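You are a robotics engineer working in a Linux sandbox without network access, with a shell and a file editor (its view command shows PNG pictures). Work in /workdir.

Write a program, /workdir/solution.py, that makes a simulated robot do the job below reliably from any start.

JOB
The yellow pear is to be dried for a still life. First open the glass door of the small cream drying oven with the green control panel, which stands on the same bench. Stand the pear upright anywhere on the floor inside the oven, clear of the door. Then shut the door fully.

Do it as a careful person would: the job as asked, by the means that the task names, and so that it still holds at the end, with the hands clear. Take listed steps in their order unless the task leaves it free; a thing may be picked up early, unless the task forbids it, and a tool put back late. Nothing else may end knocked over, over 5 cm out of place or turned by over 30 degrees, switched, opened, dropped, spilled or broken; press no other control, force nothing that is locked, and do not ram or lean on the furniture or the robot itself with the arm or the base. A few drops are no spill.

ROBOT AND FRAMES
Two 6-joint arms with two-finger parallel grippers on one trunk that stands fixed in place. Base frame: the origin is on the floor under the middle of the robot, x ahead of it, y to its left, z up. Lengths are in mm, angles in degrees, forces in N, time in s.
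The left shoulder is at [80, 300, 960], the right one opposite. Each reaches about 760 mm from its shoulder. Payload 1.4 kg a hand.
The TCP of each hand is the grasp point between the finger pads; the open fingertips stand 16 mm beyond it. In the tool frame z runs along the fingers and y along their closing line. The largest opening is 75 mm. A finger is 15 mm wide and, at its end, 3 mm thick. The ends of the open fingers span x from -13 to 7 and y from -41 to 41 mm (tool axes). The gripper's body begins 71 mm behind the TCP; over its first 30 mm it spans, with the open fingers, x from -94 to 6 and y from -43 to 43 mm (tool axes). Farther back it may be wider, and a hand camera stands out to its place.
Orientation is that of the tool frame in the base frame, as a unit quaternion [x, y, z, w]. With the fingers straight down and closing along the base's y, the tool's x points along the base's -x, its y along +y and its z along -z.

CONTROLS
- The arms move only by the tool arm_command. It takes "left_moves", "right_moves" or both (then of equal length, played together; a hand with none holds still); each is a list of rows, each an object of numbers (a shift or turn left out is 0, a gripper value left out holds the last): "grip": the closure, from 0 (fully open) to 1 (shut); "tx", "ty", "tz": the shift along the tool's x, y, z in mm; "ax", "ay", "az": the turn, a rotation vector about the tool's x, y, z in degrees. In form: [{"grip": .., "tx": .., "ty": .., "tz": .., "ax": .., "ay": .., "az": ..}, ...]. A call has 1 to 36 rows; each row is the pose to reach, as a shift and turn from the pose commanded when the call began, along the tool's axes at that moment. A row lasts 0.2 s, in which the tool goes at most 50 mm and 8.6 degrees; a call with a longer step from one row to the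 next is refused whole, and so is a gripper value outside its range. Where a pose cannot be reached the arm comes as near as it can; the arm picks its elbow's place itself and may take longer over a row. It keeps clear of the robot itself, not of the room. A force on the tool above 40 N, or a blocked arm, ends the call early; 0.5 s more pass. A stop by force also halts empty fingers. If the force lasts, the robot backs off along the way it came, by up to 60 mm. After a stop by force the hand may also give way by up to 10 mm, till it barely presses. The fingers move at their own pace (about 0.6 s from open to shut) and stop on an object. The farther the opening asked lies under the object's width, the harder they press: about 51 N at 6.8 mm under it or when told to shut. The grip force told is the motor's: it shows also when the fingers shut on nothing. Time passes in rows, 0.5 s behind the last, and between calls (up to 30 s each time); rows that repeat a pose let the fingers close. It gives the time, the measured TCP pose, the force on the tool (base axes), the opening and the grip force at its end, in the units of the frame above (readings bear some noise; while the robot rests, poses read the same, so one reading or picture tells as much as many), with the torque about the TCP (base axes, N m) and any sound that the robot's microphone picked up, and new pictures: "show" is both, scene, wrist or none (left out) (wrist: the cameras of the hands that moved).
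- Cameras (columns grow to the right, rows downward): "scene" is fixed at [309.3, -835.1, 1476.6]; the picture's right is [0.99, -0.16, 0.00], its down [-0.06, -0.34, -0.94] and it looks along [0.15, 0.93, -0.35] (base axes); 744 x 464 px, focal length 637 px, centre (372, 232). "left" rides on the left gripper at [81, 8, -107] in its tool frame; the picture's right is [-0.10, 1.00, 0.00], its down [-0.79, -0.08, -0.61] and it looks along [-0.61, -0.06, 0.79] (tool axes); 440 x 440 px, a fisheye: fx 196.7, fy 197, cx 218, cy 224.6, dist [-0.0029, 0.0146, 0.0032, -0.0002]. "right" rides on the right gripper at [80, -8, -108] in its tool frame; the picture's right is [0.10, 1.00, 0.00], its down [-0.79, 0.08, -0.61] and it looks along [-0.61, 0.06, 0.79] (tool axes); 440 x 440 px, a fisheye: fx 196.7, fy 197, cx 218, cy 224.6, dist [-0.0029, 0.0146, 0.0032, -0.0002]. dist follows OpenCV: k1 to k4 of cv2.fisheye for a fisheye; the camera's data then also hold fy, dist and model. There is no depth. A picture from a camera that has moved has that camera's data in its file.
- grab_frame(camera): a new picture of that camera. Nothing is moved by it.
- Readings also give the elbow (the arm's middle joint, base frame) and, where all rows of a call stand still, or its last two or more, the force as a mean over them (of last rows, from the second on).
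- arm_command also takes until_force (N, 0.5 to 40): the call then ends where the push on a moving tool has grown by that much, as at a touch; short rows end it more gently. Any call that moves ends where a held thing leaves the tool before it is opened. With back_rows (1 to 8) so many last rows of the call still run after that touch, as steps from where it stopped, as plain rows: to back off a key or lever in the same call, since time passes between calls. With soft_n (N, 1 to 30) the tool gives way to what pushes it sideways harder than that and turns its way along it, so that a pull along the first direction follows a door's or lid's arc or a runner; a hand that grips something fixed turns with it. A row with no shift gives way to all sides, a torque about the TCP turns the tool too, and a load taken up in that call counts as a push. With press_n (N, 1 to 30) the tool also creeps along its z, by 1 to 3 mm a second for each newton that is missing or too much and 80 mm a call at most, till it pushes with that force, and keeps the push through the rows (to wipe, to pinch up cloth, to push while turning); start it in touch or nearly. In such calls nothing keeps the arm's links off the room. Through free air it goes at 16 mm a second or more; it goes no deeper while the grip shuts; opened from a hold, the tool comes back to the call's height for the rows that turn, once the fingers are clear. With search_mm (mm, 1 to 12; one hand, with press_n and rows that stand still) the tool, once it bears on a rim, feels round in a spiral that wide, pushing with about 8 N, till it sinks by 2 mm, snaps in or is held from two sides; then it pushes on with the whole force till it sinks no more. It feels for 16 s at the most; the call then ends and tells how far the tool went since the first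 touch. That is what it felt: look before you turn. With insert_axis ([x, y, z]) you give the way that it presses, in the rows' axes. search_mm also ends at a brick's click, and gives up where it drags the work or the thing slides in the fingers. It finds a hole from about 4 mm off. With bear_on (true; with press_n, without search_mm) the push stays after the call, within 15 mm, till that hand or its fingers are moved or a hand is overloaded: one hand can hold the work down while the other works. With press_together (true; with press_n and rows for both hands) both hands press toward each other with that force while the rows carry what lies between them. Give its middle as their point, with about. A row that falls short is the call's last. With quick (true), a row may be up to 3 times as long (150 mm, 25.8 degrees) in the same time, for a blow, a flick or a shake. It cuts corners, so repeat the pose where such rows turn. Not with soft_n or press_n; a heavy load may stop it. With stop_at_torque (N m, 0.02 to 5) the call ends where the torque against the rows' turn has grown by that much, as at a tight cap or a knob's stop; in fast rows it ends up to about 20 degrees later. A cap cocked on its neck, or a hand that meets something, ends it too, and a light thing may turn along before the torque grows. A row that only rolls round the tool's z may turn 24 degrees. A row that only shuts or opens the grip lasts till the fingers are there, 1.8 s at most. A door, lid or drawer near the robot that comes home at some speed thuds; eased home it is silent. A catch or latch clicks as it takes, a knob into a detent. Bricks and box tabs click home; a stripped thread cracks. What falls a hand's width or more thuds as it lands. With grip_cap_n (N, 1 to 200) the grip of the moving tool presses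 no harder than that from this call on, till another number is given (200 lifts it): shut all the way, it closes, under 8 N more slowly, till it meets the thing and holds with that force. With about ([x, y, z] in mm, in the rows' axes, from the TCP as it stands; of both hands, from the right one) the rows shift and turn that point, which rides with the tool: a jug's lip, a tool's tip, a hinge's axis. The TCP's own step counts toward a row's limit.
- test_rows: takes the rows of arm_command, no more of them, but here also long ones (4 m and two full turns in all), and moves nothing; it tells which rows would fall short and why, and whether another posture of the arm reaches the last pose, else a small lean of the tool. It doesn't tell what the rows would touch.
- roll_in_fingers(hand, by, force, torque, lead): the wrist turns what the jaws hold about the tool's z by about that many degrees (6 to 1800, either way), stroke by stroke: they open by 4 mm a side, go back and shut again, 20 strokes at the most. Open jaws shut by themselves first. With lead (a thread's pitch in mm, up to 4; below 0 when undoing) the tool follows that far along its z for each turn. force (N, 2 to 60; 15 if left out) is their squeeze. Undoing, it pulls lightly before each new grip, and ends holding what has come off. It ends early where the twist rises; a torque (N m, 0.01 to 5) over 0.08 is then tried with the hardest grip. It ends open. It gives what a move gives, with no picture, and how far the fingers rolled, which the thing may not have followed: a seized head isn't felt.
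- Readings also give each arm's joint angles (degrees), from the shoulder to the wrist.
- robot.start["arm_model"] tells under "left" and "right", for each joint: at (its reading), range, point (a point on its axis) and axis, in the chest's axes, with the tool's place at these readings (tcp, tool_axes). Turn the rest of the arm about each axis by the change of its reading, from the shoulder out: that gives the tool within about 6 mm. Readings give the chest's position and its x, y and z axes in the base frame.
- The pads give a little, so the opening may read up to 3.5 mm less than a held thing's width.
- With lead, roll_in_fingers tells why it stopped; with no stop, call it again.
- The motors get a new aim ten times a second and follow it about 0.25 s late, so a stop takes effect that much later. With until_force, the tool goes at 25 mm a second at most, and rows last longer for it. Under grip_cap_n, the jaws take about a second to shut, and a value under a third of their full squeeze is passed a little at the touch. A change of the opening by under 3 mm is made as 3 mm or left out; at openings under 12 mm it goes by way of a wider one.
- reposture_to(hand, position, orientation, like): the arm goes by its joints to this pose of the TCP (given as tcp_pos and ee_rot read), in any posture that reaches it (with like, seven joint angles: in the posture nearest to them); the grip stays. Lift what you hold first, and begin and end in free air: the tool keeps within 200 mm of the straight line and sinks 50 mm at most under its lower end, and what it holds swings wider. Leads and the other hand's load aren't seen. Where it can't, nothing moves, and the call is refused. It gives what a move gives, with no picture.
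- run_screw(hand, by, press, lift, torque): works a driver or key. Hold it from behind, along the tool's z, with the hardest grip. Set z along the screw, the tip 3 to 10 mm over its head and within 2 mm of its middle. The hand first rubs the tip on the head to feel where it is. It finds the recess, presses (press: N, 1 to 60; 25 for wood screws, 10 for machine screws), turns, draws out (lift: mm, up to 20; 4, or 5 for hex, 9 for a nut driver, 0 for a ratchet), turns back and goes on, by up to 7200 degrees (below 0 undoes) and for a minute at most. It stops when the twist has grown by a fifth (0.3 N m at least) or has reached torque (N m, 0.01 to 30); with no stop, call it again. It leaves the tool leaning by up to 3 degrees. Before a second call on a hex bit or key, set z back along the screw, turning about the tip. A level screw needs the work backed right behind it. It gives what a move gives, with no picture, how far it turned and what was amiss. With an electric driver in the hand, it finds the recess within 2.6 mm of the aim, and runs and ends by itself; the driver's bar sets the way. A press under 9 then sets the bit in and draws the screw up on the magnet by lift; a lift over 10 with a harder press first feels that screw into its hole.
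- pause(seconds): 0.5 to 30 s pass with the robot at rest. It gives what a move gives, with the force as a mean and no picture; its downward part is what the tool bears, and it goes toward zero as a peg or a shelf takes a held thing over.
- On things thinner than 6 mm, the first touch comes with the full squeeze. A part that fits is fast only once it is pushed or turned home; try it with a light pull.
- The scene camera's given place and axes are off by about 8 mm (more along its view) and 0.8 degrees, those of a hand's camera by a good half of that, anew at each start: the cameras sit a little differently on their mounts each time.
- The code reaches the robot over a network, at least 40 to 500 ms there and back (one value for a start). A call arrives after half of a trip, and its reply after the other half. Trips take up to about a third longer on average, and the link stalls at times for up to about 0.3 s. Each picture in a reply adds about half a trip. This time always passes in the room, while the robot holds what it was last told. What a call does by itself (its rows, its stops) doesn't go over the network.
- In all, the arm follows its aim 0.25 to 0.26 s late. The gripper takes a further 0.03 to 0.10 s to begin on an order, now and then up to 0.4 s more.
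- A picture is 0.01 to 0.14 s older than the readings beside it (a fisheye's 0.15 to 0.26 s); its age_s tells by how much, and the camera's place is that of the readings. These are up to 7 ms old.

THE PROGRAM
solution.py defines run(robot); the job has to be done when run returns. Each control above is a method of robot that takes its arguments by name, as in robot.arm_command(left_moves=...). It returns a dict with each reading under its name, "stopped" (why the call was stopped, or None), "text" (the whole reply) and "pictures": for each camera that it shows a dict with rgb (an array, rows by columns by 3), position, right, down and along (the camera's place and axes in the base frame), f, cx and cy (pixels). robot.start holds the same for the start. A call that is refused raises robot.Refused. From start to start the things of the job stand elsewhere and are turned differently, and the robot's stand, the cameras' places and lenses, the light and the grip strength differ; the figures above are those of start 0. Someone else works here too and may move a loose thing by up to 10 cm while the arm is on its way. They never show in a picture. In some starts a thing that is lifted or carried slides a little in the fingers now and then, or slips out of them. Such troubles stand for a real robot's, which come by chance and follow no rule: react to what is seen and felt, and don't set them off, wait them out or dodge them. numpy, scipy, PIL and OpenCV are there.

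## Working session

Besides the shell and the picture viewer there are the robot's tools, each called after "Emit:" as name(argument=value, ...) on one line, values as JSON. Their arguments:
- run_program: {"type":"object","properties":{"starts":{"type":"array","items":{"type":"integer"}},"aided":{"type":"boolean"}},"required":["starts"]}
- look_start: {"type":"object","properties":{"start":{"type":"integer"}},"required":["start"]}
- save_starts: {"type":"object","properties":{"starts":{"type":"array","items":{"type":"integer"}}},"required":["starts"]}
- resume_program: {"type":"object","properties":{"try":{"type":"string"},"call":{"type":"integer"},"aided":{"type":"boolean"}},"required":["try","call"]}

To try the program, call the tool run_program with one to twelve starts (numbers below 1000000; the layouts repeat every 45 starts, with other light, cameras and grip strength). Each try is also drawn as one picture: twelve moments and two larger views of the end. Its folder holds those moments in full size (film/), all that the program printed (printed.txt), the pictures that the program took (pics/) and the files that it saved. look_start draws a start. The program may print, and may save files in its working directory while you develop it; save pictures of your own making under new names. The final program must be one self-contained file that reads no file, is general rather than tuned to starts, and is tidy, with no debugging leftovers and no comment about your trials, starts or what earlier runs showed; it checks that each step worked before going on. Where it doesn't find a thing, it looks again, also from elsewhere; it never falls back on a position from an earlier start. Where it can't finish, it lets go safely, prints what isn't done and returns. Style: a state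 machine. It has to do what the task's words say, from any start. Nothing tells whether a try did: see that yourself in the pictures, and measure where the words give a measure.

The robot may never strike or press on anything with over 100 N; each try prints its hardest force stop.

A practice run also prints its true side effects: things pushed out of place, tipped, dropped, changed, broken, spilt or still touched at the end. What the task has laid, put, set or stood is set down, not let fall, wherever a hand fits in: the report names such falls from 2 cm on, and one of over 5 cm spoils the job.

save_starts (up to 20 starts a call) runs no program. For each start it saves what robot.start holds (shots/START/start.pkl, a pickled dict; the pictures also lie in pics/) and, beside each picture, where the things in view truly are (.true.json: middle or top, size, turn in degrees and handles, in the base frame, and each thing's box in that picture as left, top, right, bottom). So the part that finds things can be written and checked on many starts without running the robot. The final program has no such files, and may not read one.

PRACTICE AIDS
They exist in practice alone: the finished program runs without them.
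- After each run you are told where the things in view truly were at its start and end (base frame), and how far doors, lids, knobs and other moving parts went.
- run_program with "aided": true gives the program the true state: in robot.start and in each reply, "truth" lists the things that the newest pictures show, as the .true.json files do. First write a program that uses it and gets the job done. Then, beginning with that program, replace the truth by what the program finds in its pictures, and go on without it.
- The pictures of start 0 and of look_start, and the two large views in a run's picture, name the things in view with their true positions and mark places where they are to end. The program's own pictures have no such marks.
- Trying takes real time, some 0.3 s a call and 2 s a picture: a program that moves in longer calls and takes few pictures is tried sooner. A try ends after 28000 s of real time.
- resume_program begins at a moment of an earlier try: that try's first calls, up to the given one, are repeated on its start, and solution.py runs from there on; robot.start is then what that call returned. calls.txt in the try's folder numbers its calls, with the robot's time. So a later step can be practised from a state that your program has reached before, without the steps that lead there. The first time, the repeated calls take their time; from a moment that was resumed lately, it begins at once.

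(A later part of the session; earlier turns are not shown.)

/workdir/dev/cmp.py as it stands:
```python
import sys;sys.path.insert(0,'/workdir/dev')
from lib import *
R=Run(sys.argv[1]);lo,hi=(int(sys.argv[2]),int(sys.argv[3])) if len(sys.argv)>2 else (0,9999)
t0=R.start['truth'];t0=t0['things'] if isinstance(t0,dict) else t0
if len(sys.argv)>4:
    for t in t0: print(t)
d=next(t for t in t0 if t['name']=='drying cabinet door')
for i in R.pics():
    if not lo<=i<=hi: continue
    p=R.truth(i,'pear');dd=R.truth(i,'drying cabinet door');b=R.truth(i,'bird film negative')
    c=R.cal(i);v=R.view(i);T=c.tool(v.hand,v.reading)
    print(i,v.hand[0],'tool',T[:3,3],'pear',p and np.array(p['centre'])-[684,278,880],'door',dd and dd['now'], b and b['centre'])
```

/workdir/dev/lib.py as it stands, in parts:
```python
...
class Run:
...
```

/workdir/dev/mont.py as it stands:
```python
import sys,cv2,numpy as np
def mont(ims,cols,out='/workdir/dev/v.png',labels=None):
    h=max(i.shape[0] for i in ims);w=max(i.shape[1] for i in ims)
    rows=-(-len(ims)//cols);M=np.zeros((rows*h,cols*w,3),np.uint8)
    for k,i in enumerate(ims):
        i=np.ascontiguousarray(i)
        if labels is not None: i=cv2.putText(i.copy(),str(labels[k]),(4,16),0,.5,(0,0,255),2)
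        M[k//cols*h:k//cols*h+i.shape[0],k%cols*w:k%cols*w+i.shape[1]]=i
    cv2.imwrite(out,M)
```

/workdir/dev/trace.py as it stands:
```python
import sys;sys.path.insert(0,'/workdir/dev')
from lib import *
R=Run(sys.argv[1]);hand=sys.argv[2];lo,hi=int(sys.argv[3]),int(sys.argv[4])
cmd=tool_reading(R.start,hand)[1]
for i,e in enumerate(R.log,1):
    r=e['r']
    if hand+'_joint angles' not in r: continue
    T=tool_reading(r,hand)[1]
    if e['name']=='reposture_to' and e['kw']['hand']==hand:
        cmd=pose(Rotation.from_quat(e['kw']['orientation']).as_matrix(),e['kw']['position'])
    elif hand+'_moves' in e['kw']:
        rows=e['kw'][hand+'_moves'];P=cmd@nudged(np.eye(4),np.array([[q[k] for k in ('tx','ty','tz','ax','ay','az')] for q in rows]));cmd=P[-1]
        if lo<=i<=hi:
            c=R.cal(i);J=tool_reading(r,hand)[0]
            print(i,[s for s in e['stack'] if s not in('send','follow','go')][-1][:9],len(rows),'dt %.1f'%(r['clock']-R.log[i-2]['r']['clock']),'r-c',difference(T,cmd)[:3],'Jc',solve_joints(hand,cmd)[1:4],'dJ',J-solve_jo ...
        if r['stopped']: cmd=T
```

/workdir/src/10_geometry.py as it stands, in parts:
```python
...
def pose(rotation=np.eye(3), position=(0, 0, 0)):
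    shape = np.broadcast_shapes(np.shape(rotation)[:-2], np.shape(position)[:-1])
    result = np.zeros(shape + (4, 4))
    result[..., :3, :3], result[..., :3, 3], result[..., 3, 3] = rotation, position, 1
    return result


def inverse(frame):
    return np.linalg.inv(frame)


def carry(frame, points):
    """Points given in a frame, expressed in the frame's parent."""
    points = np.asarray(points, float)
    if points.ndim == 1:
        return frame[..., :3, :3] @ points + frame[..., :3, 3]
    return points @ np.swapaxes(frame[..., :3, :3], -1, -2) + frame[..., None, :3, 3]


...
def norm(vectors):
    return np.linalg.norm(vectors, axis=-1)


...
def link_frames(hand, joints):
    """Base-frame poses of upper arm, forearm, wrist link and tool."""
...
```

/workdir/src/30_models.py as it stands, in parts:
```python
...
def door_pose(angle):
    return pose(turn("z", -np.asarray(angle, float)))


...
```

Emit:
resume_program(try="010_start0", call=58, aided=true)

```text
start 0: the program ran to its end; ended at 167 s after 17 calls; force stops 0; side effects: sill pear is still touched; drying cabinet door is still touched; picture: runs/014_start0/film.png
truly, at the start (base frame, mm): drying cabinet door middle [690.0, 114.0, 1050.0], turned to 0.0 degrees (shut 0.0, open 115.0); pear middle [546.0, 50.0, 928.0], turned 142.0 degrees; hare transfer film middle [451.0, -325.0, 880.0], turned -90.0 degrees; bird film negative middle [456.0, 285.0, 880.0], turned -91.0 degrees; cream coaster blank middle [456.0, -210.0, 882.0], turned -90.0 degrees; boat transfer film middle [451.0, -435.0, 880.0], turned -90.0 degrees; cyanotype sheet middle [461.0, 460.0, 880.0], turned -90.0 degrees; white coaster blank middle [478.0, -548.0, 882.0], turned 0.0 degrees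; plate bench left drawer middle [609.0, -158.0, 760.0], slid to 0.0 (shut 0.0, open 360.0); orange polymer plate middle [461.0, 640.0, 881.0], turned -88.0 degrees; heat press die middle [656.0, -450.0, 964.0], slid to 0.0 (shut 0.0, open 24.0); heat press power switch middle [576.0, -588.0, 920.0], turned to 0.0 degrees (shut 0.0, open 90.0); screen squeegee middle [458.0, -670.0, 891.0], turned -90.0 degrees; plate bench far left drawer middle [609.0, 527.0, 760.0], slid to 0.0 (shut 0.0, open 360.0); exposure unit start button middle [626.0, 550.0, 975.0], slid to -0.0 (shut 0.0, open 4.0); heat press middle [689.0, -492.0, 990.0], turned -90.0 degrees
truly, at the end (base frame, mm): drying cabinet door middle [533.0, 342.0, 1050.0], turned to 115.0 degrees (shut 0.0, open 115.0); pear middle [620.0, 212.0, 973.0], turned 147.0 degrees; drying cabinet floor top [830.0, 120.0, 930.0], turned -90.0 degrees; bird film negative middle [456.0, 285.0, 880.0], turned -91.0 degrees; exposure unit cord middle [756.0, 423.0, 896.0]; cyanotype sheet middle [461.0, 460.0, 880.0], turned -90.0 degrees; drying cabinet power switch middle [685.0, -85.0, 980.0], turned to 0.0 degrees (shut 0.0, open 90.0); drying cabinet middle [850.0, 75.0, 1025.0], turned -90.0 degrees; cream coaster blank middle [456.0, -210.0, 882.0], turned -90.0 degrees; hare transfer film middle [451.0, -325.0, 880.0], turned -90.0 degrees; exposure unit start button middle [626.0, 550.0, 975.0], slid to -0.0 (shut 0.0, open 4.0); exposure unit timer dial middle [721.0, 550.0, 985.0], turned to 0.0 degrees (shut 0.0, open 270.0); plate bench far left drawer middle [609.0, 527.0, 760.0], slid to 0.0 (shut 0.0, open 360.0); drying cabinet fan middle [971.0, 120.0, 1060.0], turned to -0.0 degrees (shut 0.0,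 open 360.0); boat transfer film middle [451.0, -435.0, 880.0], turned -90.0 degrees; plate bench left drawer middle [609.0, -158.0, 760.0], slid to 0.0 (shut 0.0, open 360.0)
truly, parts that move: drying cabinet door turns from 0 (shut) to 115 (open) degrees: 0 at the start, 0 to 115 on the way, 115 at the end; plate bench left drawer slides from 0 (shut) to 360 (open) mm: 0 at the start, 0 to 0 on the way, 0 at the end; heat press die slides from 0 (shut) to 24 (open) mm: 0 at the start, 0 to 0 on the way, 0 at the end; heat press power switch turns from 0 (shut) to 90 (open) degrees: 0 at the start, 0 to 0 on the way, 0 at the end; plate bench far left drawer slides from 0 (shut) to 360 (open) mm: 0 at the start, 0 to 0 on the way, 0 at the end; exposure unit start button slides from 0 (shut) to 4 (open) mm: -0 at the start, -0 to -0 on the way, -0 at the end; drying cabinet power switch turns from 0 (shut) to 90 (open) degrees: 0 at the start, 0 to 0 on the way, 0 at the end; drying cabinet fan turns from 0 (shut) to 360 (open) degrees: -0 at the start, -0 to -0 on the way, -0 at the end
```

```bash
cd /workdir && cat > dev/elb.py <<'E'
import sys,re;sys.path.insert(0,'/workdir/dev')
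from lib import *
for f in sorted(glob.glob('runs/01[34]_*/notes.txt')):
  for l in open(f):
    n=[float(x) for x in re.findall(r'-?\d+\.?\d*',l)];J=np.array(n[3:9]);d=n[9]
    up,fo,wr,t=link_frames('left',J);O=pose(position=(684,278,880))@door_pose(d)
    E=carry(inverse(fo)@O,np.array([(13,-316,52.),(13,-316,288)]))
    print(J,d,'edge in forearm frame',E[0],E[1],'elbow dist %.0f'%norm((carry(O,(13,-316,0))-fo[:3,3])[:2]))
E
python dev/elb.py
```

```text
[ 16.2  59.5  39.6  13.4 107.8   5. ] 92.5 edge in forearm frame [151.4  65.5  78.9] [-81.6  65.5  41.6] elbow dist 85
[ 14.7  59.9  39.1  13.5 107.5   4.7] 93.2 edge in forearm frame [150.   61.3  78.1] [-83.1  61.3  41.2] elbow dist 82
[ 13.5  60.   39.   13.5 107.5   4.7] 94.4 edge in forearm frame [149.7  61.5  77.7] [-83.4  61.5  40.8] elbow dist 81
[ 12.7  60.5  38.2  13.8 107.5   4.7] 95.3 edge in forearm frame [148.3  62.1  75.4] [-85.   62.1  39.7] elbow dist 81
[ 11.7  60.3  38.6  13.7 107.5   4.7] 96.3 edge in forearm frame [148.7  62.3  76.7] [-84.4  62.3  40.2] elbow dist 82
[11.6 60.2 39.2 13.5 98.4  2.4] 96.6 edge in forearm frame [148.4  63.4  78.2] [-84.4  63.4  39.7] elbow dist 83
[11.5 60.5 38.6 13.7 90.4  0.2] 96.7 edge in forearm frame [147.7  63.5  76.6] [-85.3  63.5  39.3] elbow dist 82
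[10.8 60.1 39.5 13.2 85.6  0. ] 97.3 edge in forearm frame [148.4  63.   79.5] [-84.3  63.   40.1] elbow dist 83
[ 9.6 60.5 38.8 13.6 80.4  0.1] 98.4 edge in forearm frame [147.3  62.8  78.3] [-85.6  62.8  40.2] elbow dist 82
[16.7 66.6 31.  16.7 99.9  0.1] 92.5 edge in forearm frame [126.6  68.1  55.8] [-107.3   68.1   24.6] elbow dist 78
[15.  66.5 31.5 16.3 99.8  0. ] 94.0 edge in forearm frame [126.6  67.2  56.8] [-107.1   67.2   23.9] elbow dist 78
[13.2 56.7 48.5  9.7 90.   0.1] 94.8 edge in forearm frame [150.9  62.  104.4] [-76.9  62.   42.5] elbow dist 87
[11.3 56.2 49.4  9.3 85.7  0.1] 96.6 edge in forearm frame [151.5  61.8 107.7] [-75.8  61.8  44.2] elbow dist 88
[ 9.3 51.6 60.2  3.9 75.8 -0.1] 97.1 edge in forearm frame [149.6  54.  143. ] [-69.5  54.   55.3] elbow dist 94
[ 7.3 51.7 60.1  4.  70.6 -0.1] 98.9 edge in forearm frame [148.8  53.3 143.9] [-70.3  53.3  56.2] elbow dist 95
[ 4.4 43.5 78.4 -5.2 66.3 -0.1] 103.3 edge in forearm frame [129.3  62.  207.6] [-71.   62.   82.9] elbow dist 124
[ 3.2 43.4 78.6 -5.2 63.4 -0.4] 106.0 edge in forearm frame [127.1  70.2 211.3] [-73.   70.2  86.3] elbow dist 132
[ -0.2  33.4  95.3 -12.1  58.1  -0.4] 115.0 edge in forearm frame [ 89.4  98.6 285.7] [-94.8  98.6 138.2] elbow dist 194
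[ -0.9  33.4  95.5 -12.1  56.   -1.1] 115.0 edge in forearm frame [ 87.6  94.5 287. ] [-96.   94.5 138.8] elbow dist 193
```

```bash
cd /workdir && python dev/cmp.py 010_start0 80 127 | cut -c1-110; sed -n '120,400p' runs/010_start0/notes.txt | tail -32 | cut -c1-170
```

```text
81 l tool [  55.9 -149.3  102.8] pear [  60. -151.  143.] door 98.3 [456.0, 285.0, 880.0]
88 l tool [-443.4  -76.9  251.3] pear [ -24. -113.   49.] door 98.3 [418.0, 286.0, 880.0]
89 r tool [-443.6 -456.   237.2] pear [ -24. -113.   49.] door 98.3 [418.0, 286.0, 880.0]
92 l tool [-138.5  -84.2  116.3] pear [ -24. -113.   49.] door 98.3 [418.0, 286.0, 880.0]
94 l tool [-71.5 -99.3  81. ] pear [ -24. -113.   49.] door 98.3 [418.0, 286.0, 880.0]
102 l tool [ -28.1 -112.5   72.6] pear [ -24. -115.   87.] door 98.3 [418.0, 286.0, 880.0]
104 l tool [-215.2 -320.7   76.3] pear [-211. -323.   90.] door 98.3 [418.0, 286.0, 880.0]
114 l tool [-443.7  -77.8  251.3] pear [-219. -321.   49.] door 98.3 [418.0, 286.0, 880.0]
115 r tool [-444.1 -455.7  236.9] pear [-219. -321.   49.] door 98.3 [418.0, 286.0, 880.0]
118 l tool [-333.  -256.2   76. ] pear [-219. -321.   49.] door 98.3 [418.0, 286.0, 880.0]
120 l tool [-270.6 -293.7   57. ] pear [-219. -321.   49.] door 98.3 [418.0, 286.0, 880.0]
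126 l tool [-225.4 -317.8   71.6] pear [-218. -320.   90.] door 98.3 [418.0, 286.0, 880.0]
[249] observe left miss [-0.2 -1.   2.3] corr [-1.6  0.6  2.5 -0.5 -0.8  0. ]
[250] observe right miss [-0.7  2.7 -3.8] corr [-0.1 -0.2 -0.3  0.  -0.   0. ]
[250] door seen 100.0 expected 99.0
[250] sight [(679, '[  89.  -140.    84.2]', 0), (757, '[  98.4 -157.    81.2]', 0)]
[250] STATE decide 521.4
[250] stroke left [99.  0.] 0.18
[250] STATE take_handle 521.4
[253] observe left miss [ 7.  -3.3  5.2] corr None
[253] door near None expected 99.0
[253] STATE let_go 531.3
[254] STATE survey 534.0
[256] observe left miss [11.3 -7.6 -5.5] corr [ 0.4 -0.5  0.2  0.6 -0.1 -0.3]
[257] observe right miss [-0.7  2.7 -3.8] corr [-0.1 -0.2 -0.2  0.  -0.   0. ]
[257] door seen 99.5 expected 99.0
[257] sight [(661, '[  85.5 -139.9   83. ]', 0), (761, '[ 101.2 -155.6   80.5]', 0)]
[257] STATE decide 537.8
[257] stroke left [99.  0.] 0.18
[257] STATE take_handle 537.8
[260] observe left miss [ 17.5 -13.2   2.9] corr None
[260] door near 99.5 expected 99.0
[266] observe right miss [-0.7  2.7 -3.8] corr [-0.1 -0.2 -0.3  0.  -0.   0. ]
[266] sight [(757, '[  98.5 -157.7   81.5]', 0)]
[266] STATE swing_door 556.4
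[269] door by hand 0 [ -32.7 -289.9  185.1] [-5.7, 1.5, 0.5] 7.7 None
[269] STATE let_go 567.9
[272] STATE survey 574.7
[274] observe left miss [-22.6 -14.2  -2.3] corr [ 0.2 -0.5 -0.7 -0.6  0.1  0.1]
[275] observe right miss [-0.7  2.7 -3.8] corr [ 0.2 -0.1  0.1 -0.   0.   0. ]
[275] door seen 0.5 expected 0.0
[275] sight []
[275] STATE decide 579.5
[275] cpu 40
```

```bash
cd /workdir && python dev/trace.py 010_start0 left 35 42; python dev/trace.py 010_start0 left 264 272; python - <<'E'
import sys;sys.path.insert(0,'/workdir/dev')
from lib import *
R=Run('010_start0')
print(R.log[268]['r'].keys())
for i,e in enumerate(R.log,1):
    t=[l for l in e['r']['text'].split('\n') if not l.startswith(('left_','right_','clock','chest','stops so','stopped in'))]
    t=[l for l in t if 'picture' not in l and 'truth' not in l and l.strip()]
    if t: print(i,e['stack'][:2],[l[:120] for l in t][:2])
E
```

```text
35 look 2 dt 1.2 r-c [-3.8  0.4  1.6] Jc [ 36.6  79.9 -16.6] dJ [ 0.1 -0.9  0.9  0.4 -0.4  0.4] tool [ -87.9 -294.   173.8] F [-5.3, 3.0, -0.2] 35.5 
36 go_straig 6 dt 2.1 r-c [-2.6 -1.2  6.6] Jc [48.7 59.2 -7.6] dJ [ 0.2 -0.7  0.2  0.2  0.3  0.3] tool [ -34.  -296.5  176.3] F [-6.9, 3.7, -1.2] 35.5 
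37 set_finge 4 dt 1.7 r-c [-2.1  1.9  6.7] Jc [48.7 59.2 -7.6] dJ [ 0.1 -0.7  0.1  0.3  1.   0.1] tool [ -33.5 -293.4  176.3] F [-8.0, 4.6, 0.5] 9.5 
39 swing_doo 10 dt 2.9 r-c [ 4.7 -0.2 -3. ] Jc [ 37.3  77.8 -15.7] dJ [-0.5  0.9 -0.9 -0.1 -1.1 -0.9] tool [ -75.2 -288.   176.4] F [5.4, -2.3, 1.0] 9.4 
40 swing_doo 28 dt 6.3 r-c [-3.4 -6.3  4.7] Jc [-14.  139.4 -17.8] dJ [ 0.3 -0.8  0.1  0.2 -1.8 -1.4] tool [-293.3   49.6  177.9] F [-4.0, -3.0, -0.6] 9.0 
41 let_go 5 dt 1.7 r-c [ 0.3  0.3 -4.6] Jc [-15.4 139.  -16.9] dJ [-0.   0.6  0.3 -0.1 -0.1 -0.2] tool [-293.6   48.   177.7] F [1.9, 1.5, -0.6] 9.0 
42 set_finge 4 dt 1.7 r-c [-0.2  0.2 -3.8] Jc [-15.4 139.  -16.9] dJ [-0.   0.3  0.3  0.1  0.  -0.4] tool [-294.1   47.9  178.6] F [1.0, 0.7, -1.9] 36.0 
264 settle 3 dt 1.3 r-c [ 17.3 -11.5   0.7] Jc [-12.5 138.3 -20.8] dJ [  3.6   3.2   2.2 -14.5   3.3   9.1] tool [-271.8   79.3  185.4] F [0.1, -1.2, -3.0] 36.0 
265 set_finge 4 dt 1.9 r-c [ 16.2 -12.5   0.9] Jc [-12.5 138.3 -20.8] dJ [  3.5   3.2   2.2 -14.4   2.7   9.7] tool [-272.9   78.3  185.4] F [0.7, -1.6, -0.4] 8.2 
267 swing_doo 29 dt 6.8 r-c [  9.5 -19.2   3. ] Jc [45.1 64.1 -6.8] dJ [ 0.8  5.  -9.1  3.4 -0.  -0.5] tool [ -72.3 -282.9  186.6] F [-11.4, 4.1, -0.2] 7.8 
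268 swing_doo 11 dt 2.3 r-c [ -8.1 -13.5 -43.4] Jc [61.5 34.1  5.2] dJ [  1.7  10.7 -16.3  13.5   2.9   1.8] tool [ -30.9 -288.2  140.5] F [-1.4, -2.2, -1.6] 7.7 
269 swing_doo 14 dt 1.3 r-c [-17.1 -17.8  21.8] Jc [72.1 16.  15.5] dJ [ 2.5 -2.7  1.7 -0.5  3.2  1.7] tool [ -29.7 -289.3  184.8] F [-5.7, 1.5, 0.5] 7.7 
270 let_go 10 dt 2.7 r-c [ -9.9 -23.  -65.1] Jc [66.  18.  16.5] dJ [2.  2.1 5.7 0.2 0.7 3.2] tool [ -34.7 -292.3  151.2] F [9.3, -6.9, -6.7] 7.7 
271 set_finge 4 dt 1.7 r-c [-15.9 -13.8  45.3] Jc [66.  18.  16.5] dJ [ 2.1 -5.   4.  -5.3  2.3 -0.4] tool [ -43.8 -280.5  262.2] F [4.7, -4.0, 2.1] 35.7 
272 go_straig 8 dt 2.4 r-c [-15.   -5.6  49. ] Jc [46.  54.5 -0.2] dJ [ 1.8 -4.2  2.6 -7.8  2.6 -2. ] tool [ -98.6 -288.3  272.5] F [-6.9, 6.3, -3.4] 35.7 
dict_keys(['stopped', 'text', 'clock', 'left_tcp_pos', 'left_ee_rot', 'left_ft_force', 'left_wrist_torque', 'left_gripper_width', 'left_gripper_force', 'left_joint angles', 'left_elbow', 'left hand out of reach, approached as far as the arm can', 'right_tcp_pos', 'right_ee_rot', 'right_ft_force', 'right_wrist_torque', 'right_gripper_width', 'right_gripper_force', 'right_joint angles', 'right_elbow', "left joints allow a turn about the tool's z of", 'chest position', 'chest axes', 'stops so far', 'truth', 'pictures'])
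1 ['find_oven', 'go'] ["left joints allow a turn about the tool's z of: [130.0, -130.0]"]
3 ['find_oven', 'go'] ["right joints allow a turn about the tool's z of: [130.0, -130.0]"]
5 ['find_oven', 'look'] ["left joints allow a turn about the tool's z of: [130.0, -130.0]"]
6 ['find_oven', 'look'] ["right joints allow a turn about the tool's z of: [130.0, -130.0]"]
7 ['survey', 'withdraw'] ["left joints allow a turn about the tool's z of: [130.0, -130.0]"]
8 ['survey', 'withdraw'] ["right joints allow a turn about the tool's z of: [130.0, -130.0]"]
9 ['survey', 'observe'] ["left joints allow a turn about the tool's z of: [130.0, -130.0]"]
10 ['survey', 'observe'] ["right joints allow a turn about the tool's z of: [130.0, -130.0]"]
11 ['take_pear', 'set_fingers'] ["left joints allow a turn about the tool's z of: [130.0, -130.0]"]
12 ['take_pear', 'travel'] ["left joints allow a turn about the tool's z of: [100.0, -130.0]"]
13 ['take_pear', 'observe'] ["left joints allow a turn about the tool's z of: [100.0, -130.0]"]
14 ['take_pear', 'travel'] ["left joints allow a turn about the tool's z of: [100.0, -130.0]"]
15 ['take_pear', 'observe'] ["left joints allow a turn about the tool's z of: [100.0, -130.0]"]
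16 ['take_pear', 'go_straight'] ["left joints allow a turn about the tool's z of: [110.0, -130.0]"]
17 ['take_pear', 'go_straight'] ["left joints allow a turn about the tool's z of: [110.0, -130.0]"]
18 ['take_pear', 'set_fingers'] ["left joints allow a turn about the tool's z of: [110.0, -130.0]"]
19 ['carry_pear', 'go_straight'] ["left joints allow a turn about the tool's z of: [110.0, -130.0]"]
20 ['carry_pear', 'check_grip'] ["left joints allow a turn about the tool's z of: [110.0, -130.0]"]
21 ['carry_pear', 'travel'] ["left joints allow a turn about the tool's z of: [110.0, -120.0]"]
22 ['set_pear_down', 'check_grip'] ["left joints allow a turn about the tool's z of: [110.0, -120.0]"]
23 ['set_pear_down', 'go_straight'] ["left joints allow a turn about the tool's z of: [110.0, -120.0]"]
24 ['set_pear_down', 'settle'] ["left joints allow a turn about the tool's z of: [110.0, -120.0]"]
25 ['set_pear_down', 'go_straight'] ["left joints allow a turn about the tool's z of: [110.0, -120.0]"]
26 ['set_pear_down', 'go_straight'] ["left joints allow a turn about the tool's z of: [110.0, -120.0]"]
27 ['let_go', 'follow'] ["left joints allow a turn about the tool's z of: [110.0, -120.0]"]
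28 ['let_go', 'set_fingers'] ["left joints allow a turn about the tool's z of: [110.0, -120.0]"]
29 ['let_go', 'go_straight'] ["left joints allow a turn about the tool's z of: [110.0, -120.0]"]
30 ['survey', 'withdraw'] ["left joints allow a turn about the tool's z of: [130.0, -130.0]"]
31 ['survey', 'observe'] ["left joints allow a turn about the tool's z of: [130.0, -130.0]"]
32 ['survey', 'observe'] ["right joints allow a turn about the tool's z of: [130.0, -130.0]"]
33 ['take_handle', 'set_fingers'] ["left joints allow a turn about the tool's z of: [130.0, -130.0]"]
34 ['take_handle', 'travel'] ["left joints allow a turn about the tool's z of: [110.0, -110.0]"]
35 ['take_handle', 'observe'] ["left joints allow a turn about the tool's z of: [110.0, -110.0]"]
36 ['take_handle', 'go_straight'] ["left joints allow a turn about the tool's z of: [110.0, -110.0]"]
37 ['take_handle', 'set_fingers'] ["left joints allow a turn about the tool's z of: [110.0, -110.0]"]
38 ['take_handle', 'observe'] ["right joints allow a turn about the tool's z of: [130.0, -130.0]"]
39 ['swing_door', 'go'] ["left joints allow a turn about the tool's z of: [120.0, -110.0]"]
40 ['swing_door', 'go'] ["left joints allow a turn about the tool's z of: [100.0, -130.0]"]
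41 ['let_go', 'follow'] ["left joints allow a turn about the tool's z of: [100.0, -130.0]"]
42 ['let_go', 'set_fingers'] ["left joints allow a turn about the tool's z of: [100.0, -130.0]"]
43 ['let_go', 'go_straight'] ["left joints allow a turn about the tool's z of: [80.0, -160.0]"]
44 ['survey', 'withdraw'] ["left joints allow a turn about the tool's z of: [130.0, -130.0]"]
45 ['survey', 'observe'] ["left joints allow a turn about the tool's z of: [130.0, -130.0]"]
46 ['survey', 'observe'] ["right joints allow a turn about the tool's z of: [130.0, -130.0]"]
47 ['take_pear', 'set_fingers'] ["left joints allow a turn about the tool's z of: [130.0, -130.0]"]
48 ['take_pear', 'travel'] ["left joints allow a turn about the tool's z of: [120.0, -120.0]"]
49 ['take_pear', 'observe'] ["left joints allow a turn about the tool's z of: [120.0, -120.0]"]
50 ['take_pear', 'travel'] ["left joints allow a turn about the tool's z of: [120.0, -120.0]"]
51 ['take_pear', 'observe'] ["left joints allow a turn about the tool's z of: [120.0, -120.0]"]
52 ['take_pear', 'go_straight'] ["left joints allow a turn about the tool's z of: [120.0, -120.0]"]
53 ['take_pear', 'go_straight'] ["left joints allow a turn about the tool's z of: [120.0, -120.0]"]
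54 ['take_pear', 'set_fingers'] ["left joints allow a turn about the tool's z of: [120.0, -120.0]"]
55 ['carry_pear', 'go_straight'] ["left joints allow a turn about the tool's z of: [110.0, -120.0]"]
56 ['carry_pear', 'check_grip'] ["left joints allow a turn about the tool's z of: [110.0, -120.0]"]
57 ['carry_pear', 'travel'] ["left joints allow a turn about the tool's z of: [120.0, -110.0]"]
58 ['carry_pear', 'check_grip'] ["left joints allow a turn about the tool's z of: [120.0, -110.0]"]
59 ['carry_pear', 'travel'] ["left joints allow a turn about the tool's z of: [120.0, -110.0]", 'the left forearm leant on something, up to 6 N']
60 ['set_pear_down', 'check_grip'] ["left joints allow a turn about the tool's z of: [120.0, -110.0]"]
61 ['set_pear_down', 'go_straight'] ["left joints allow a turn about the tool's z of: [110.0, -120.0]"]
62 ['set_pear_down', 'settle'] ["left joints allow a turn about the tool's z of: [110.0, -120.0]"]
63 ['set_pear_down', 'go_straight'] ["left joints allow a turn about the tool's z of: [110.0, -120.0]"]
64 ['set_pear_down', 'go_straight'] ["left joints allow a turn about the tool's z of: [110.0, -120.0]"]
65 ['let_go', 'follow'] ["left joints allow a turn about the tool's z of: [110.0, -120.0]"]
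66 ['let_go', 'set_fingers'] ["left joints allow a turn about the tool's z of: [110.0, -120.0]"]
67 ['let_go', 'go_straight'] ["left joints allow a turn about the tool's z of: [110.0, -120.0]"]
68 ['survey', 'withdraw'] ["left joints allow a turn about the tool's z of: [130.0, -130.0]"]
69 ['survey', 'observe'] ["left joints allow a turn about the tool's z of: [130.0, -130.0]"]
70 ['survey', 'observe'] ["right joints allow a turn about the tool's z of: [130.0, -130.0]"]
71 ['take_pear', 'set_fingers'] ["left joints allow a turn about the tool's z of: [130.0, -130.0]"]
72 ['take_pear', 'travel'] ["left joints allow a turn about the tool's z of: [110.0, -120.0]"]
73 ['take_pear', 'observe'] ["left joints allow a turn about the tool's z of: [110.0, -120.0]"]
74 ['take_pear', 'travel'] ["left joints allow a turn about the tool's z of: [110.0, -120.0]"]
75 ['take_pear', 'observe'] ["left joints allow a turn about the tool's z of: [110.0, -120.0]"]
76 ['take_pear', 'go_straight'] ["left joints allow a turn about the tool's z of: [110.0, -120.0]"]
77 ['take_pear', 'settle'] ["left joints allow a turn about the tool's z of: [110.0, -120.0]"]
78 ['take_pear', 'go_straight'] ["left joints allow a turn about the tool's z of: [110.0, -120.0]"]
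79 ['take_pear', 'set_fingers'] ["left joints allow a turn about the tool's z of: [110.0, -120.0]"]
80 ['carry_pear', 'go_straight'] ["left joints allow a turn about the tool's z of: [110.0, -120.0]"]
81 ['carry_pear', 'check_grip'] ["left joints allow a turn about the tool's z of: [110.0, -120.0]"]
82 ['carry_pear', 'travel'] ["left joints allow a turn about the tool's z of: [110.0, -120.0]"]
83 ['let_go', 'lower_pear'] ["left joints allow a turn about the tool's z of: [110.0, -120.0]"]
84 ['let_go', 'follow'] ["left joints allow a turn about the tool's z of: [110.0, -120.0]"]
85 ['let_go', 'set_fingers'] ["left joints allow a turn about the tool's z of: [110.0, -120.0]"]
86 ['let_go', 'go_straight'] ["left joints allow a turn about the tool's z of: [110.0, -120.0]"]
87 ['survey', 'withdraw'] ["left joints allow a turn about the tool's z of: [130.0, -130.0]"]
88 ['survey', 'observe'] ["left joints allow a turn about the tool's z of: [130.0, -130.0]"]
89 ['survey', 'observe'] ["right joints allow a turn about the tool's z of: [130.0, -130.0]"]
90 ['take_pear', 'set_fingers'] ["left joints allow a turn about the tool's z of: [130.0, -130.0]"]
91 ['take_pear', 'travel'] ["left joints allow a turn about the tool's z of: [110.0, -120.0]"]
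92 ['take_pear', 'observe'] ["left joints allow a turn about the tool's z of: [110.0, -120.0]"]
93 ['take_pear', 'travel'] ["left joints allow a turn about the tool's z of: [110.0, -120.0]"]
94 ['take_pear', 'observe'] ["left joints allow a turn about the tool's z of: [110.0, -120.0]"]
95 ['take_pear', 'go_straight'] ["left joints allow a turn about the tool's z of: [110.0, -120.0]"]
96 ['take_pear', 'settle'] ["left joints allow a turn about the tool's z of: [110.0, -120.0]"]
97 ['take_pear', 'settle'] ["left joints allow a turn about the tool's z of: [110.0, -120.0]"]
98 ['take_pear', 'settle'] ["left joints allow a turn about the tool's z of: [110.0, -120.0]"]
99 ['take_pear', 'go_straight'] ["left joints allow a turn about the tool's z of: [110.0, -120.0]"]
100 ['take_pear', 'set_fingers'] ["left joints allow a turn about the tool's z of: [110.0, -120.0]"]
101 ['carry_pear', 'go_straight'] ["left joints allow a turn about the tool's z of: [110.0, -120.0]"]
102 ['carry_pear', 'check_grip'] ["left joints allow a turn about the tool's z of: [110.0, -120.0]"]
103 ['carry_pear', 'travel'] ["left joints allow a turn about the tool's z of: [110.0, -120.0]"]
104 ['set_pear_down', 'check_grip'] ["left joints allow a turn about the tool's z of: [110.0, -120.0]"]
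105 ['set_pear_down', 'go_straight'] ["left joints allow a turn about the tool's z of: [110.0, -120.0]"]
106 ['set_pear_down', 'settle'] ["left joints allow a turn about the tool's z of: [120.0, -120.0]"]
107 ['set_pear_down', 'settle'] ["left joints allow a turn about the tool's z of: [120.0, -120.0]"]
108 ['set_pear_down', 'go_straight'] ["left joints allow a turn about the tool's z of: [120.0, -120.0]"]
109 ['set_pear_down', 'go_straight'] ["left joints allow a turn about the tool's z of: [120.0, -120.0]"]
110 ['let_go', 'follow'] ["left joints allow a turn about the tool's z of: [120.0, -120.0]"]
111 ['let_go', 'set_fingers'] ["left joints allow a turn about the tool's z of: [120.0, -120.0]"]
112 ['let_go', 'go_straight'] ["left joints allow a turn about the tool's z of: [120.0, -120.0]"]
113 ['survey', 'withdraw'] ["left joints allow a turn about the tool's z of: [130.0, -130.0]"]
114 ['survey', 'observe'] ["left joints allow a turn about the tool's z of: [130.0, -130.0]"]
115 ['survey', 'observe'] ["right joints allow a turn about the tool's z of: [130.0, -130.0]"]
116 ['take_pear', 'set_fingers'] ["left joints allow a turn about the tool's z of: [130.0, -130.0]"]
117 ['take_pear', 'travel'] ["left joints allow a turn about the tool's z of: [120.0, -110.0]"]
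118 ['take_pear', 'observe'] ["left joints allow a turn about the tool's z of: [120.0, -110.0]"]
119 ['take_pear', 'travel'] ["left joints allow a turn about the tool's z of: [120.0, -110.0]"]
120 ['take_pear', 'observe'] ["left joints allow a turn about the tool's z of: [120.0, -110.0]"]
121 ['take_pear', 'go_straight'] ["left joints allow a turn about the tool's z of: [120.0, -110.0]"]
122 ['take_pear', 'settle'] ["left joints allow a turn about the tool's z of: [120.0, -110.0]"]
123 ['take_pear', 'go_straight'] ["left joints allow a turn about the tool's z of: [120.0, -110.0]"]
124 ['take_pear', 'set_fingers'] ["left joints allow a turn about the tool's z of: [120.0, -110.0]"]
125 ['carry_pear', 'go_straight'] ["left joints allow a turn about the tool's z of: [120.0, -110.0]"]
126 ['carry_pear', 'check_grip'] ["left joints allow a turn about the tool's z of: [120.0, -110.0]"]
127 ['carry_pear', 'travel'] ["left joints allow a turn about the tool's z of: [110.0, -120.0]"]
128 ['carry_pear', 'check_grip'] ["left joints allow a turn about the tool's z of: [110.0, -120.0]"]
129 ['carry_pear', 'travel'] ["left joints allow a turn about the tool's z of: [110.0, -40.0]"]
130 ['set_pear_down', 'check_grip'] ["left joints allow a turn about the tool's z of: [110.0, -40.0]"]
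131 ['set_pear_down', 'go_straight'] ["left joints allow a turn about the tool's z of: [110.0, -120.0]"]
132 ['set_pear_down', 'go_straight'] ["left joints allow a turn about the tool's z of: [110.0, -120.0]"]
133 ['set_pear_down', 'go_straight'] ["left joints allow a turn about the tool's z of: [110.0, -120.0]"]
134 ['let_go', 'follow'] ["left joints allow a turn about the tool's z of: [110.0, -120.0]"]
135 ['let_go', 'set_fingers'] ["left joints allow a turn about the tool's z of: [110.0, -120.0]"]
136 ['let_go', 'go_straight'] ["left joints allow a turn about the tool's z of: [110.0, -120.0]"]
137 ['let_go', 'go_straight'] ["left joints allow a turn about the tool's z of: [110.0, -120.0]"]
138 ['survey', 'withdraw'] ["left joints allow a turn about the tool's z of: [130.0, -130.0]"]
139 ['survey', 'observe'] ["left joints allow a turn about the tool's z of: [130.0, -130.0]"]
140 ['survey', 'observe'] ["right joints allow a turn about the tool's z of: [130.0, -130.0]"]
141 ['take_pear', 'set_fingers'] ["left joints allow a turn about the tool's z of: [130.0, -130.0]"]
142 ['take_pear', 'travel'] ["left joints allow a turn about the tool's z of: [110.0, -120.0]"]
143 ['take_pear', 'observe'] ["left joints allow a turn about the tool's z of: [110.0, -120.0]"]
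144 ['take_pear', 'travel'] ["left joints allow a turn about the tool's z of: [110.0, -120.0]"]
145 ['take_pear', 'observe'] ["left joints allow a turn about the tool's z of: [110.0, -120.0]"]
146 ['take_pear', 'go_straight'] ["left joints allow a turn about the tool's z of: [110.0, -120.0]"]
147 ['take_pear', 'settle'] ["left joints allow a turn about the tool's z of: [110.0, -120.0]"]
148 ['take_pear', 'settle'] ["left joints allow a turn about the tool's z of: [110.0, -120.0]"]
149 ['take_pear', 'go_straight'] ["left joints allow a turn about the tool's z of: [110.0, -120.0]"]
150 ['take_pear', 'set_fingers'] ["left joints allow a turn about the tool's z of: [110.0, -120.0]"]
151 ['carry_pear', 'go_straight'] ["left joints allow a turn about the tool's z of: [110.0, -120.0]"]
152 ['carry_pear', 'check_grip'] ["left joints allow a turn about the tool's z of: [110.0, -120.0]"]
153 ['carry_pear', 'travel'] ["left joints allow a turn about the tool's z of: [110.0, -120.0]"]
154 ['carry_pear', 'check_grip'] ["left joints allow a turn about the tool's z of: [110.0, -120.0]"]
155 ['carry_pear', 'travel'] ["left joints allow a turn about the tool's z of: [110.0, -120.0]"]
156 ['set_pear_down', 'check_grip'] ["left joints allow a turn about the tool's z of: [110.0, -120.0]"]
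157 ['set_pear_down', 'go_straight'] ["left joints allow a turn about the tool's z of: [110.0, -120.0]"]
158 ['set_pear_down', 'settle'] ["left joints allow a turn about the tool's z of: [110.0, -120.0]"]
159 ['set_pear_down', 'settle'] ["left joints allow a turn about the tool's z of: [110.0, -120.0]"]
160 ['set_pear_down', 'settle'] ["left joints allow a turn about the tool's z of: [110.0, -120.0]"]
161 ['set_pear_down', 'go_straight'] ["left joints allow a turn about the tool's z of: [110.0, -120.0]"]
162 ['set_pear_down', 'go_straight'] ["left joints allow a turn about the tool's z of: [110.0, -120.0]"]
163 ['let_go', 'follow'] ["left joints allow a turn about the tool's z of: [110.0, -120.0]"]
164 ['let_go', 'set_fingers'] ["left joints allow a turn about the tool's z of: [110.0, -120.0]"]
165 ['let_go', 'go_straight'] ["left joints allow a turn about the tool's z of: [110.0, -120.0]"]
166 ['survey', 'withdraw'] ["left joints allow a turn about the tool's z of: [130.0, -130.0]"]
167 ['survey', 'observe'] ["left joints allow a turn about the tool's z of: [130.0, -130.0]"]
168 ['survey', 'observe'] ["right joints allow a turn about the tool's z of: [130.0, -130.0]"]
169 ['take_pear', 'set_fingers'] ["left joints allow a turn about the tool's z of: [130.0, -130.0]"]
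170 ['take_pear', 'travel'] ["left joints allow a turn about the tool's z of: [110.0, -120.0]"]
171 ['take_pear', 'observe'] ["left joints allow a turn about the tool's z of: [110.0, -120.0]"]
172 ['take_pear', 'travel'] ["left joints allow a turn about the tool's z of: [110.0, -120.0]"]
173 ['take_pear', 'observe'] ["left joints allow a turn about the tool's z of: [110.0, -120.0]"]
174 ['take_pear', 'go_straight'] ["left joints allow a turn about the tool's z of: [110.0, -120.0]"]
175 ['take_pear', 'settle'] ["left joints allow a turn about the tool's z of: [110.0, -120.0]"]
176 ['take_pear', 'settle'] ["left joints allow a turn about the tool's z of: [110.0, -120.0]"]
177 ['take_pear', 'settle'] ["left joints allow a turn about the tool's z of: [110.0, -120.0]"]
178 ['take_pear', 'go_straight'] ["left joints allow a turn about the tool's z of: [110.0, -120.0]"]
179 ['take_pear', 'settle'] ["left joints allow a turn about the tool's z of: [110.0, -120.0]"]
180 ['take_pear', 'settle'] ["left joints allow a turn about the tool's z of: [110.0, -120.0]"]
181 ['take_pear', 'settle'] ["left joints allow a turn about the tool's z of: [110.0, -120.0]"]
182 ['take_pear', 'set_fingers'] ["left joints allow a turn about the tool's z of: [110.0, -120.0]"]
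183 ['carry_pear', 'go_straight'] ["left joints allow a turn about the tool's z of: [0.0, 0.0]"]
184 ['carry_pear', 'check_grip'] ["left joints allow a turn about the tool's z of: [0.0, 0.0]"]
185 ['carry_pear', 'travel'] ["left joints allow a turn about the tool's z of: [110.0, -120.0]"]
186 ['let_go', 'lower_pear'] ["left joints allow a turn about the tool's z of: [110.0, -120.0]"]
187 ['let_go', 'follow'] ["left joints allow a turn about the tool's z of: [110.0, -120.0]"]
188 ['let_go', 'set_fingers'] ["left joints allow a turn about the tool's z of: [110.0, -120.0]"]
189 ['let_go', 'go_straight'] ["left joints allow a turn about the tool's z of: [110.0, -120.0]"]
190 ['survey', 'withdraw'] ["left joints allow a turn about the tool's z of: [130.0, -130.0]"]
191 ['survey', 'observe'] ["left joints allow a turn about the tool's z of: [130.0, -130.0]"]
192 ['survey', 'observe'] ["right joints allow a turn about the tool's z of: [130.0, -130.0]"]
193 ['take_pear', 'set_fingers'] ["left joints allow a turn about the tool's z of: [130.0, -130.0]"]
194 ['take_pear', 'travel'] ["left joints allow a turn about the tool's z of: [120.0, -120.0]"]
195 ['take_pear', 'observe'] ["left joints allow a turn about the tool's z of: [120.0, -120.0]"]
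196 ['take_pear', 'travel'] ["left joints allow a turn about the tool's z of: [120.0, -120.0]"]
197 ['take_pear', 'observe'] ["left joints allow a turn about the tool's z of: [120.0, -120.0]"]
198 ['take_pear', 'go_straight'] ["left joints allow a turn about the tool's z of: [120.0, -120.0]"]
199 ['take_pear', 'settle'] ["left joints allow a turn about the tool's z of: [120.0, -120.0]"]
200 ['take_pear', 'settle'] ["left joints allow a turn about the tool's z of: [120.0, -120.0]"]
201 ['take_pear', 'settle'] ["left joints allow a turn about the tool's z of: [120.0, -120.0]"]
202 ['take_pear', 'go_straight'] ["left joints allow a turn about the tool's z of: [120.0, -120.0]"]
203 ['take_pear', 'settle'] ["left joints allow a turn about the tool's z of: [120.0, -120.0]"]
204 ['take_pear', 'settle'] ["left joints allow a turn about the tool's z of: [120.0, -120.0]"]
205 ['take_pear', 'settle'] ["left joints allow a turn about the tool's z of: [120.0, -120.0]"]
206 ['take_pear', 'set_fingers'] ["left joints allow a turn about the tool's z of: [120.0, -120.0]"]
207 ['carry_pear', 'go_straight'] ["left joints allow a turn about the tool's z of: [120.0, -120.0]"]
208 ['carry_pear', 'check_grip'] ["left joints allow a turn about the tool's z of: [120.0, -120.0]"]
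209 ['carry_pear', 'travel'] ["left joints allow a turn about the tool's z of: [110.0, -120.0]"]
210 ['set_pear_down', 'check_grip'] ["left joints allow a turn about the tool's z of: [110.0, -120.0]"]
211 ['set_pear_down', 'go_straight'] ["left joints allow a turn about the tool's z of: [110.0, -120.0]"]
212 ['set_pear_down', 'settle'] ["left joints allow a turn about the tool's z of: [120.0, -120.0]"]
213 ['set_pear_down', 'go_straight'] ["left joints allow a turn about the tool's z of: [120.0, -120.0]"]
214 ['set_pear_down', 'go_straight'] ["left joints allow a turn about the tool's z of: [120.0, -120.0]"]
215 ['let_go', 'follow'] ["left joints allow a turn about the tool's z of: [110.0, -120.0]"]
216 ['let_go', 'set_fingers'] ["left joints allow a turn about the tool's z of: [110.0, -120.0]"]
217 ['let_go', 'go_straight'] ["left joints allow a turn about the tool's z of: [110.0, -120.0]"]
218 ['survey', 'withdraw'] ["left joints allow a turn about the tool's z of: [130.0, -130.0]"]
219 ['survey', 'observe'] ["left joints allow a turn about the tool's z of: [130.0, -130.0]"]
220 ['survey', 'observe'] ["right joints allow a turn about the tool's z of: [130.0, -130.0]"]
221 ['take_pear', 'set_fingers'] ["left joints allow a turn about the tool's z of: [130.0, -130.0]"]
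222 ['take_pear', 'travel'] ["left joints allow a turn about the tool's z of: [120.0, -110.0]"]
223 ['take_pear', 'observe'] ["left joints allow a turn about the tool's z of: [120.0, -110.0]"]
224 ['take_pear', 'travel'] ["left joints allow a turn about the tool's z of: [120.0, -110.0]"]
225 ['take_pear', 'observe'] ["left joints allow a turn about the tool's z of: [120.0, -110.0]"]
226 ['take_pear', 'go_straight'] ["left joints allow a turn about the tool's z of: [120.0, -110.0]"]
227 ['take_pear', 'settle'] ["left joints allow a turn about the tool's z of: [120.0, -110.0]"]
228 ['take_pear', 'settle'] ["left joints allow a turn about the tool's z of: [120.0, -110.0]"]
229 ['take_pear', 'go_straight'] ["left joints allow a turn about the tool's z of: [120.0, -110.0]"]
230 ['take_pear', 'settle'] ["left joints allow a turn about the tool's z of: [120.0, -110.0]"]
231 ['take_pear', 'settle'] ["left joints allow a turn about the tool's z of: [120.0, -110.0]"]
232 ['take_pear', 'set_fingers'] ["left joints allow a turn about the tool's z of: [120.0, -110.0]"]
233 ['carry_pear', 'go_straight'] ["left joints allow a turn about the tool's z of: [120.0, -110.0]"]
234 ['carry_pear', 'check_grip'] ["left joints allow a turn about the tool's z of: [120.0, -110.0]"]
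235 ['carry_pear', 'travel'] ["left joints allow a turn about the tool's z of: [110.0, -120.0]"]
236 ['carry_pear', 'check_grip'] ["left joints allow a turn about the tool's z of: [110.0, -120.0]"]
237 ['carry_pear', 'travel'] ["left joints allow a turn about the tool's z of: [110.0, -120.0]"]
238 ['set_pear_down', 'check_grip'] ["left joints allow a turn about the tool's z of: [110.0, -120.0]"]
239 ['set_pear_down', 'go_straight'] ["left joints allow a turn about the tool's z of: [0.0, -110.0]"]
240 ['set_pear_down', 'settle'] ["left joints allow a turn about the tool's z of: [120.0, -110.0]"]
241 ['set_pear_down', 'settle'] ["left joints allow a turn about the tool's z of: [120.0, -110.0]"]
242 ['set_pear_down', 'settle'] ["left joints allow a turn about the tool's z of: [20.0, -110.0]"]
243 ['set_pear_down', 'go_straight'] ["left joints allow a turn about the tool's z of: [120.0, -110.0]"]
244 ['set_pear_down', 'go_straight'] ["left joints allow a turn about the tool's z of: [120.0, -110.0]"]
245 ['let_go', 'follow'] ["left joints allow a turn about the tool's z of: [20.0, -110.0]"]
246 ['let_go', 'set_fingers'] ["left joints allow a turn about the tool's z of: [20.0, -110.0]"]
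247 ['let_go', 'go_straight'] ["left joints allow a turn about the tool's z of: [120.0, -110.0]"]
248 ['survey', 'withdraw'] ["left joints allow a turn about the tool's z of: [130.0, -130.0]"]
249 ['survey', 'observe'] ["left joints allow a turn about the tool's z of: [130.0, -130.0]"]
250 ['survey', 'observe'] ["right joints allow a turn about the tool's z of: [130.0, -130.0]"]
251 ['take_handle', 'set_fingers'] ["left joints allow a turn about the tool's z of: [130.0, -130.0]"]
252 ['take_handle', 'travel'] ["left joints allow a turn about the tool's z of: [110.0, -130.0]"]
253 ['take_handle', 'observe'] ["left joints allow a turn about the tool's z of: [110.0, -130.0]"]
254 ['let_go', 'go_straight'] ['left hand out of reach, approached as far as the arm can: row 7 (row 7: joint 5 at its end (1 is at the shoulder); short', "left joints allow a turn about the tool's z of: [80.0, -190.0]"]
255 ['survey', 'withdraw'] ["left joints allow a turn about the tool's z of: [120.0, -130.0]"]
256 ['survey', 'observe'] ["left joints allow a turn about the tool's z of: [120.0, -130.0]"]
257 ['survey', 'observe'] ["right joints allow a turn about the tool's z of: [130.0, -130.0]"]
258 ['take_handle', 'set_fingers'] ["left joints allow a turn about the tool's z of: [120.0, -130.0]"]
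259 ['take_handle', 'travel'] ["left joints allow a turn about the tool's z of: [110.0, -120.0]"]
260 ['take_handle', 'observe'] ["left joints allow a turn about the tool's z of: [110.0, -120.0]"]
261 ['take_handle', 'go_straight'] ["left joints allow a turn about the tool's z of: [110.0, -120.0]"]
262 ['take_handle', 'settle'] ["left joints allow a turn about the tool's z of: [110.0, -120.0]"]
263 ['take_handle', 'settle'] ["left joints allow a turn about the tool's z of: [110.0, -120.0]"]
264 ['take_handle', 'settle'] ["left joints allow a turn about the tool's z of: [110.0, -120.0]"]
265 ['take_handle', 'set_fingers'] ["left joints allow a turn about the tool's z of: [110.0, -120.0]"]
266 ['take_handle', 'observe'] ["right joints allow a turn about the tool's z of: [130.0, -130.0]"]
267 ['swing_door', 'go'] ["left joints allow a turn about the tool's z of: [120.0, -110.0]"]
268 ['swing_door', 'go'] ['left hand out of reach, approached as far as the arm can: row 8 (row 8: the arm is stretched; short by 4.0 mm and 0.0 de', "left joints allow a turn about the tool's z of: [0.0, 0.0]"]
269 ['swing_door', 'follow'] ['left hand out of reach, approached as far as the arm can: row 3 (row 3: the arm is stretched; short by 4.0 mm and 0.0 de', "left joints allow a turn about the tool's z of: [0.0, 0.0]"]
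270 ['let_go', 'follow'] ["left joints allow a turn about the tool's z of: [0.0, -110.0]"]
271 ['let_go', 'set_fingers'] ["left joints allow a turn about the tool's z of: [0.0, -110.0]"]
272 ['let_go', 'go_straight'] ["left joints allow a turn about the tool's z of: [120.0, -110.0]"]
273 ['survey', 'withdraw'] ["left joints allow a turn about the tool's z of: [140.0, -120.0]"]
274 ['survey', 'observe'] ["left joints allow a turn about the tool's z of: [140.0, -120.0]"]
275 ['survey', 'observe'] ["right joints allow a turn about the tool's z of: [130.0, -130.0]"]
```

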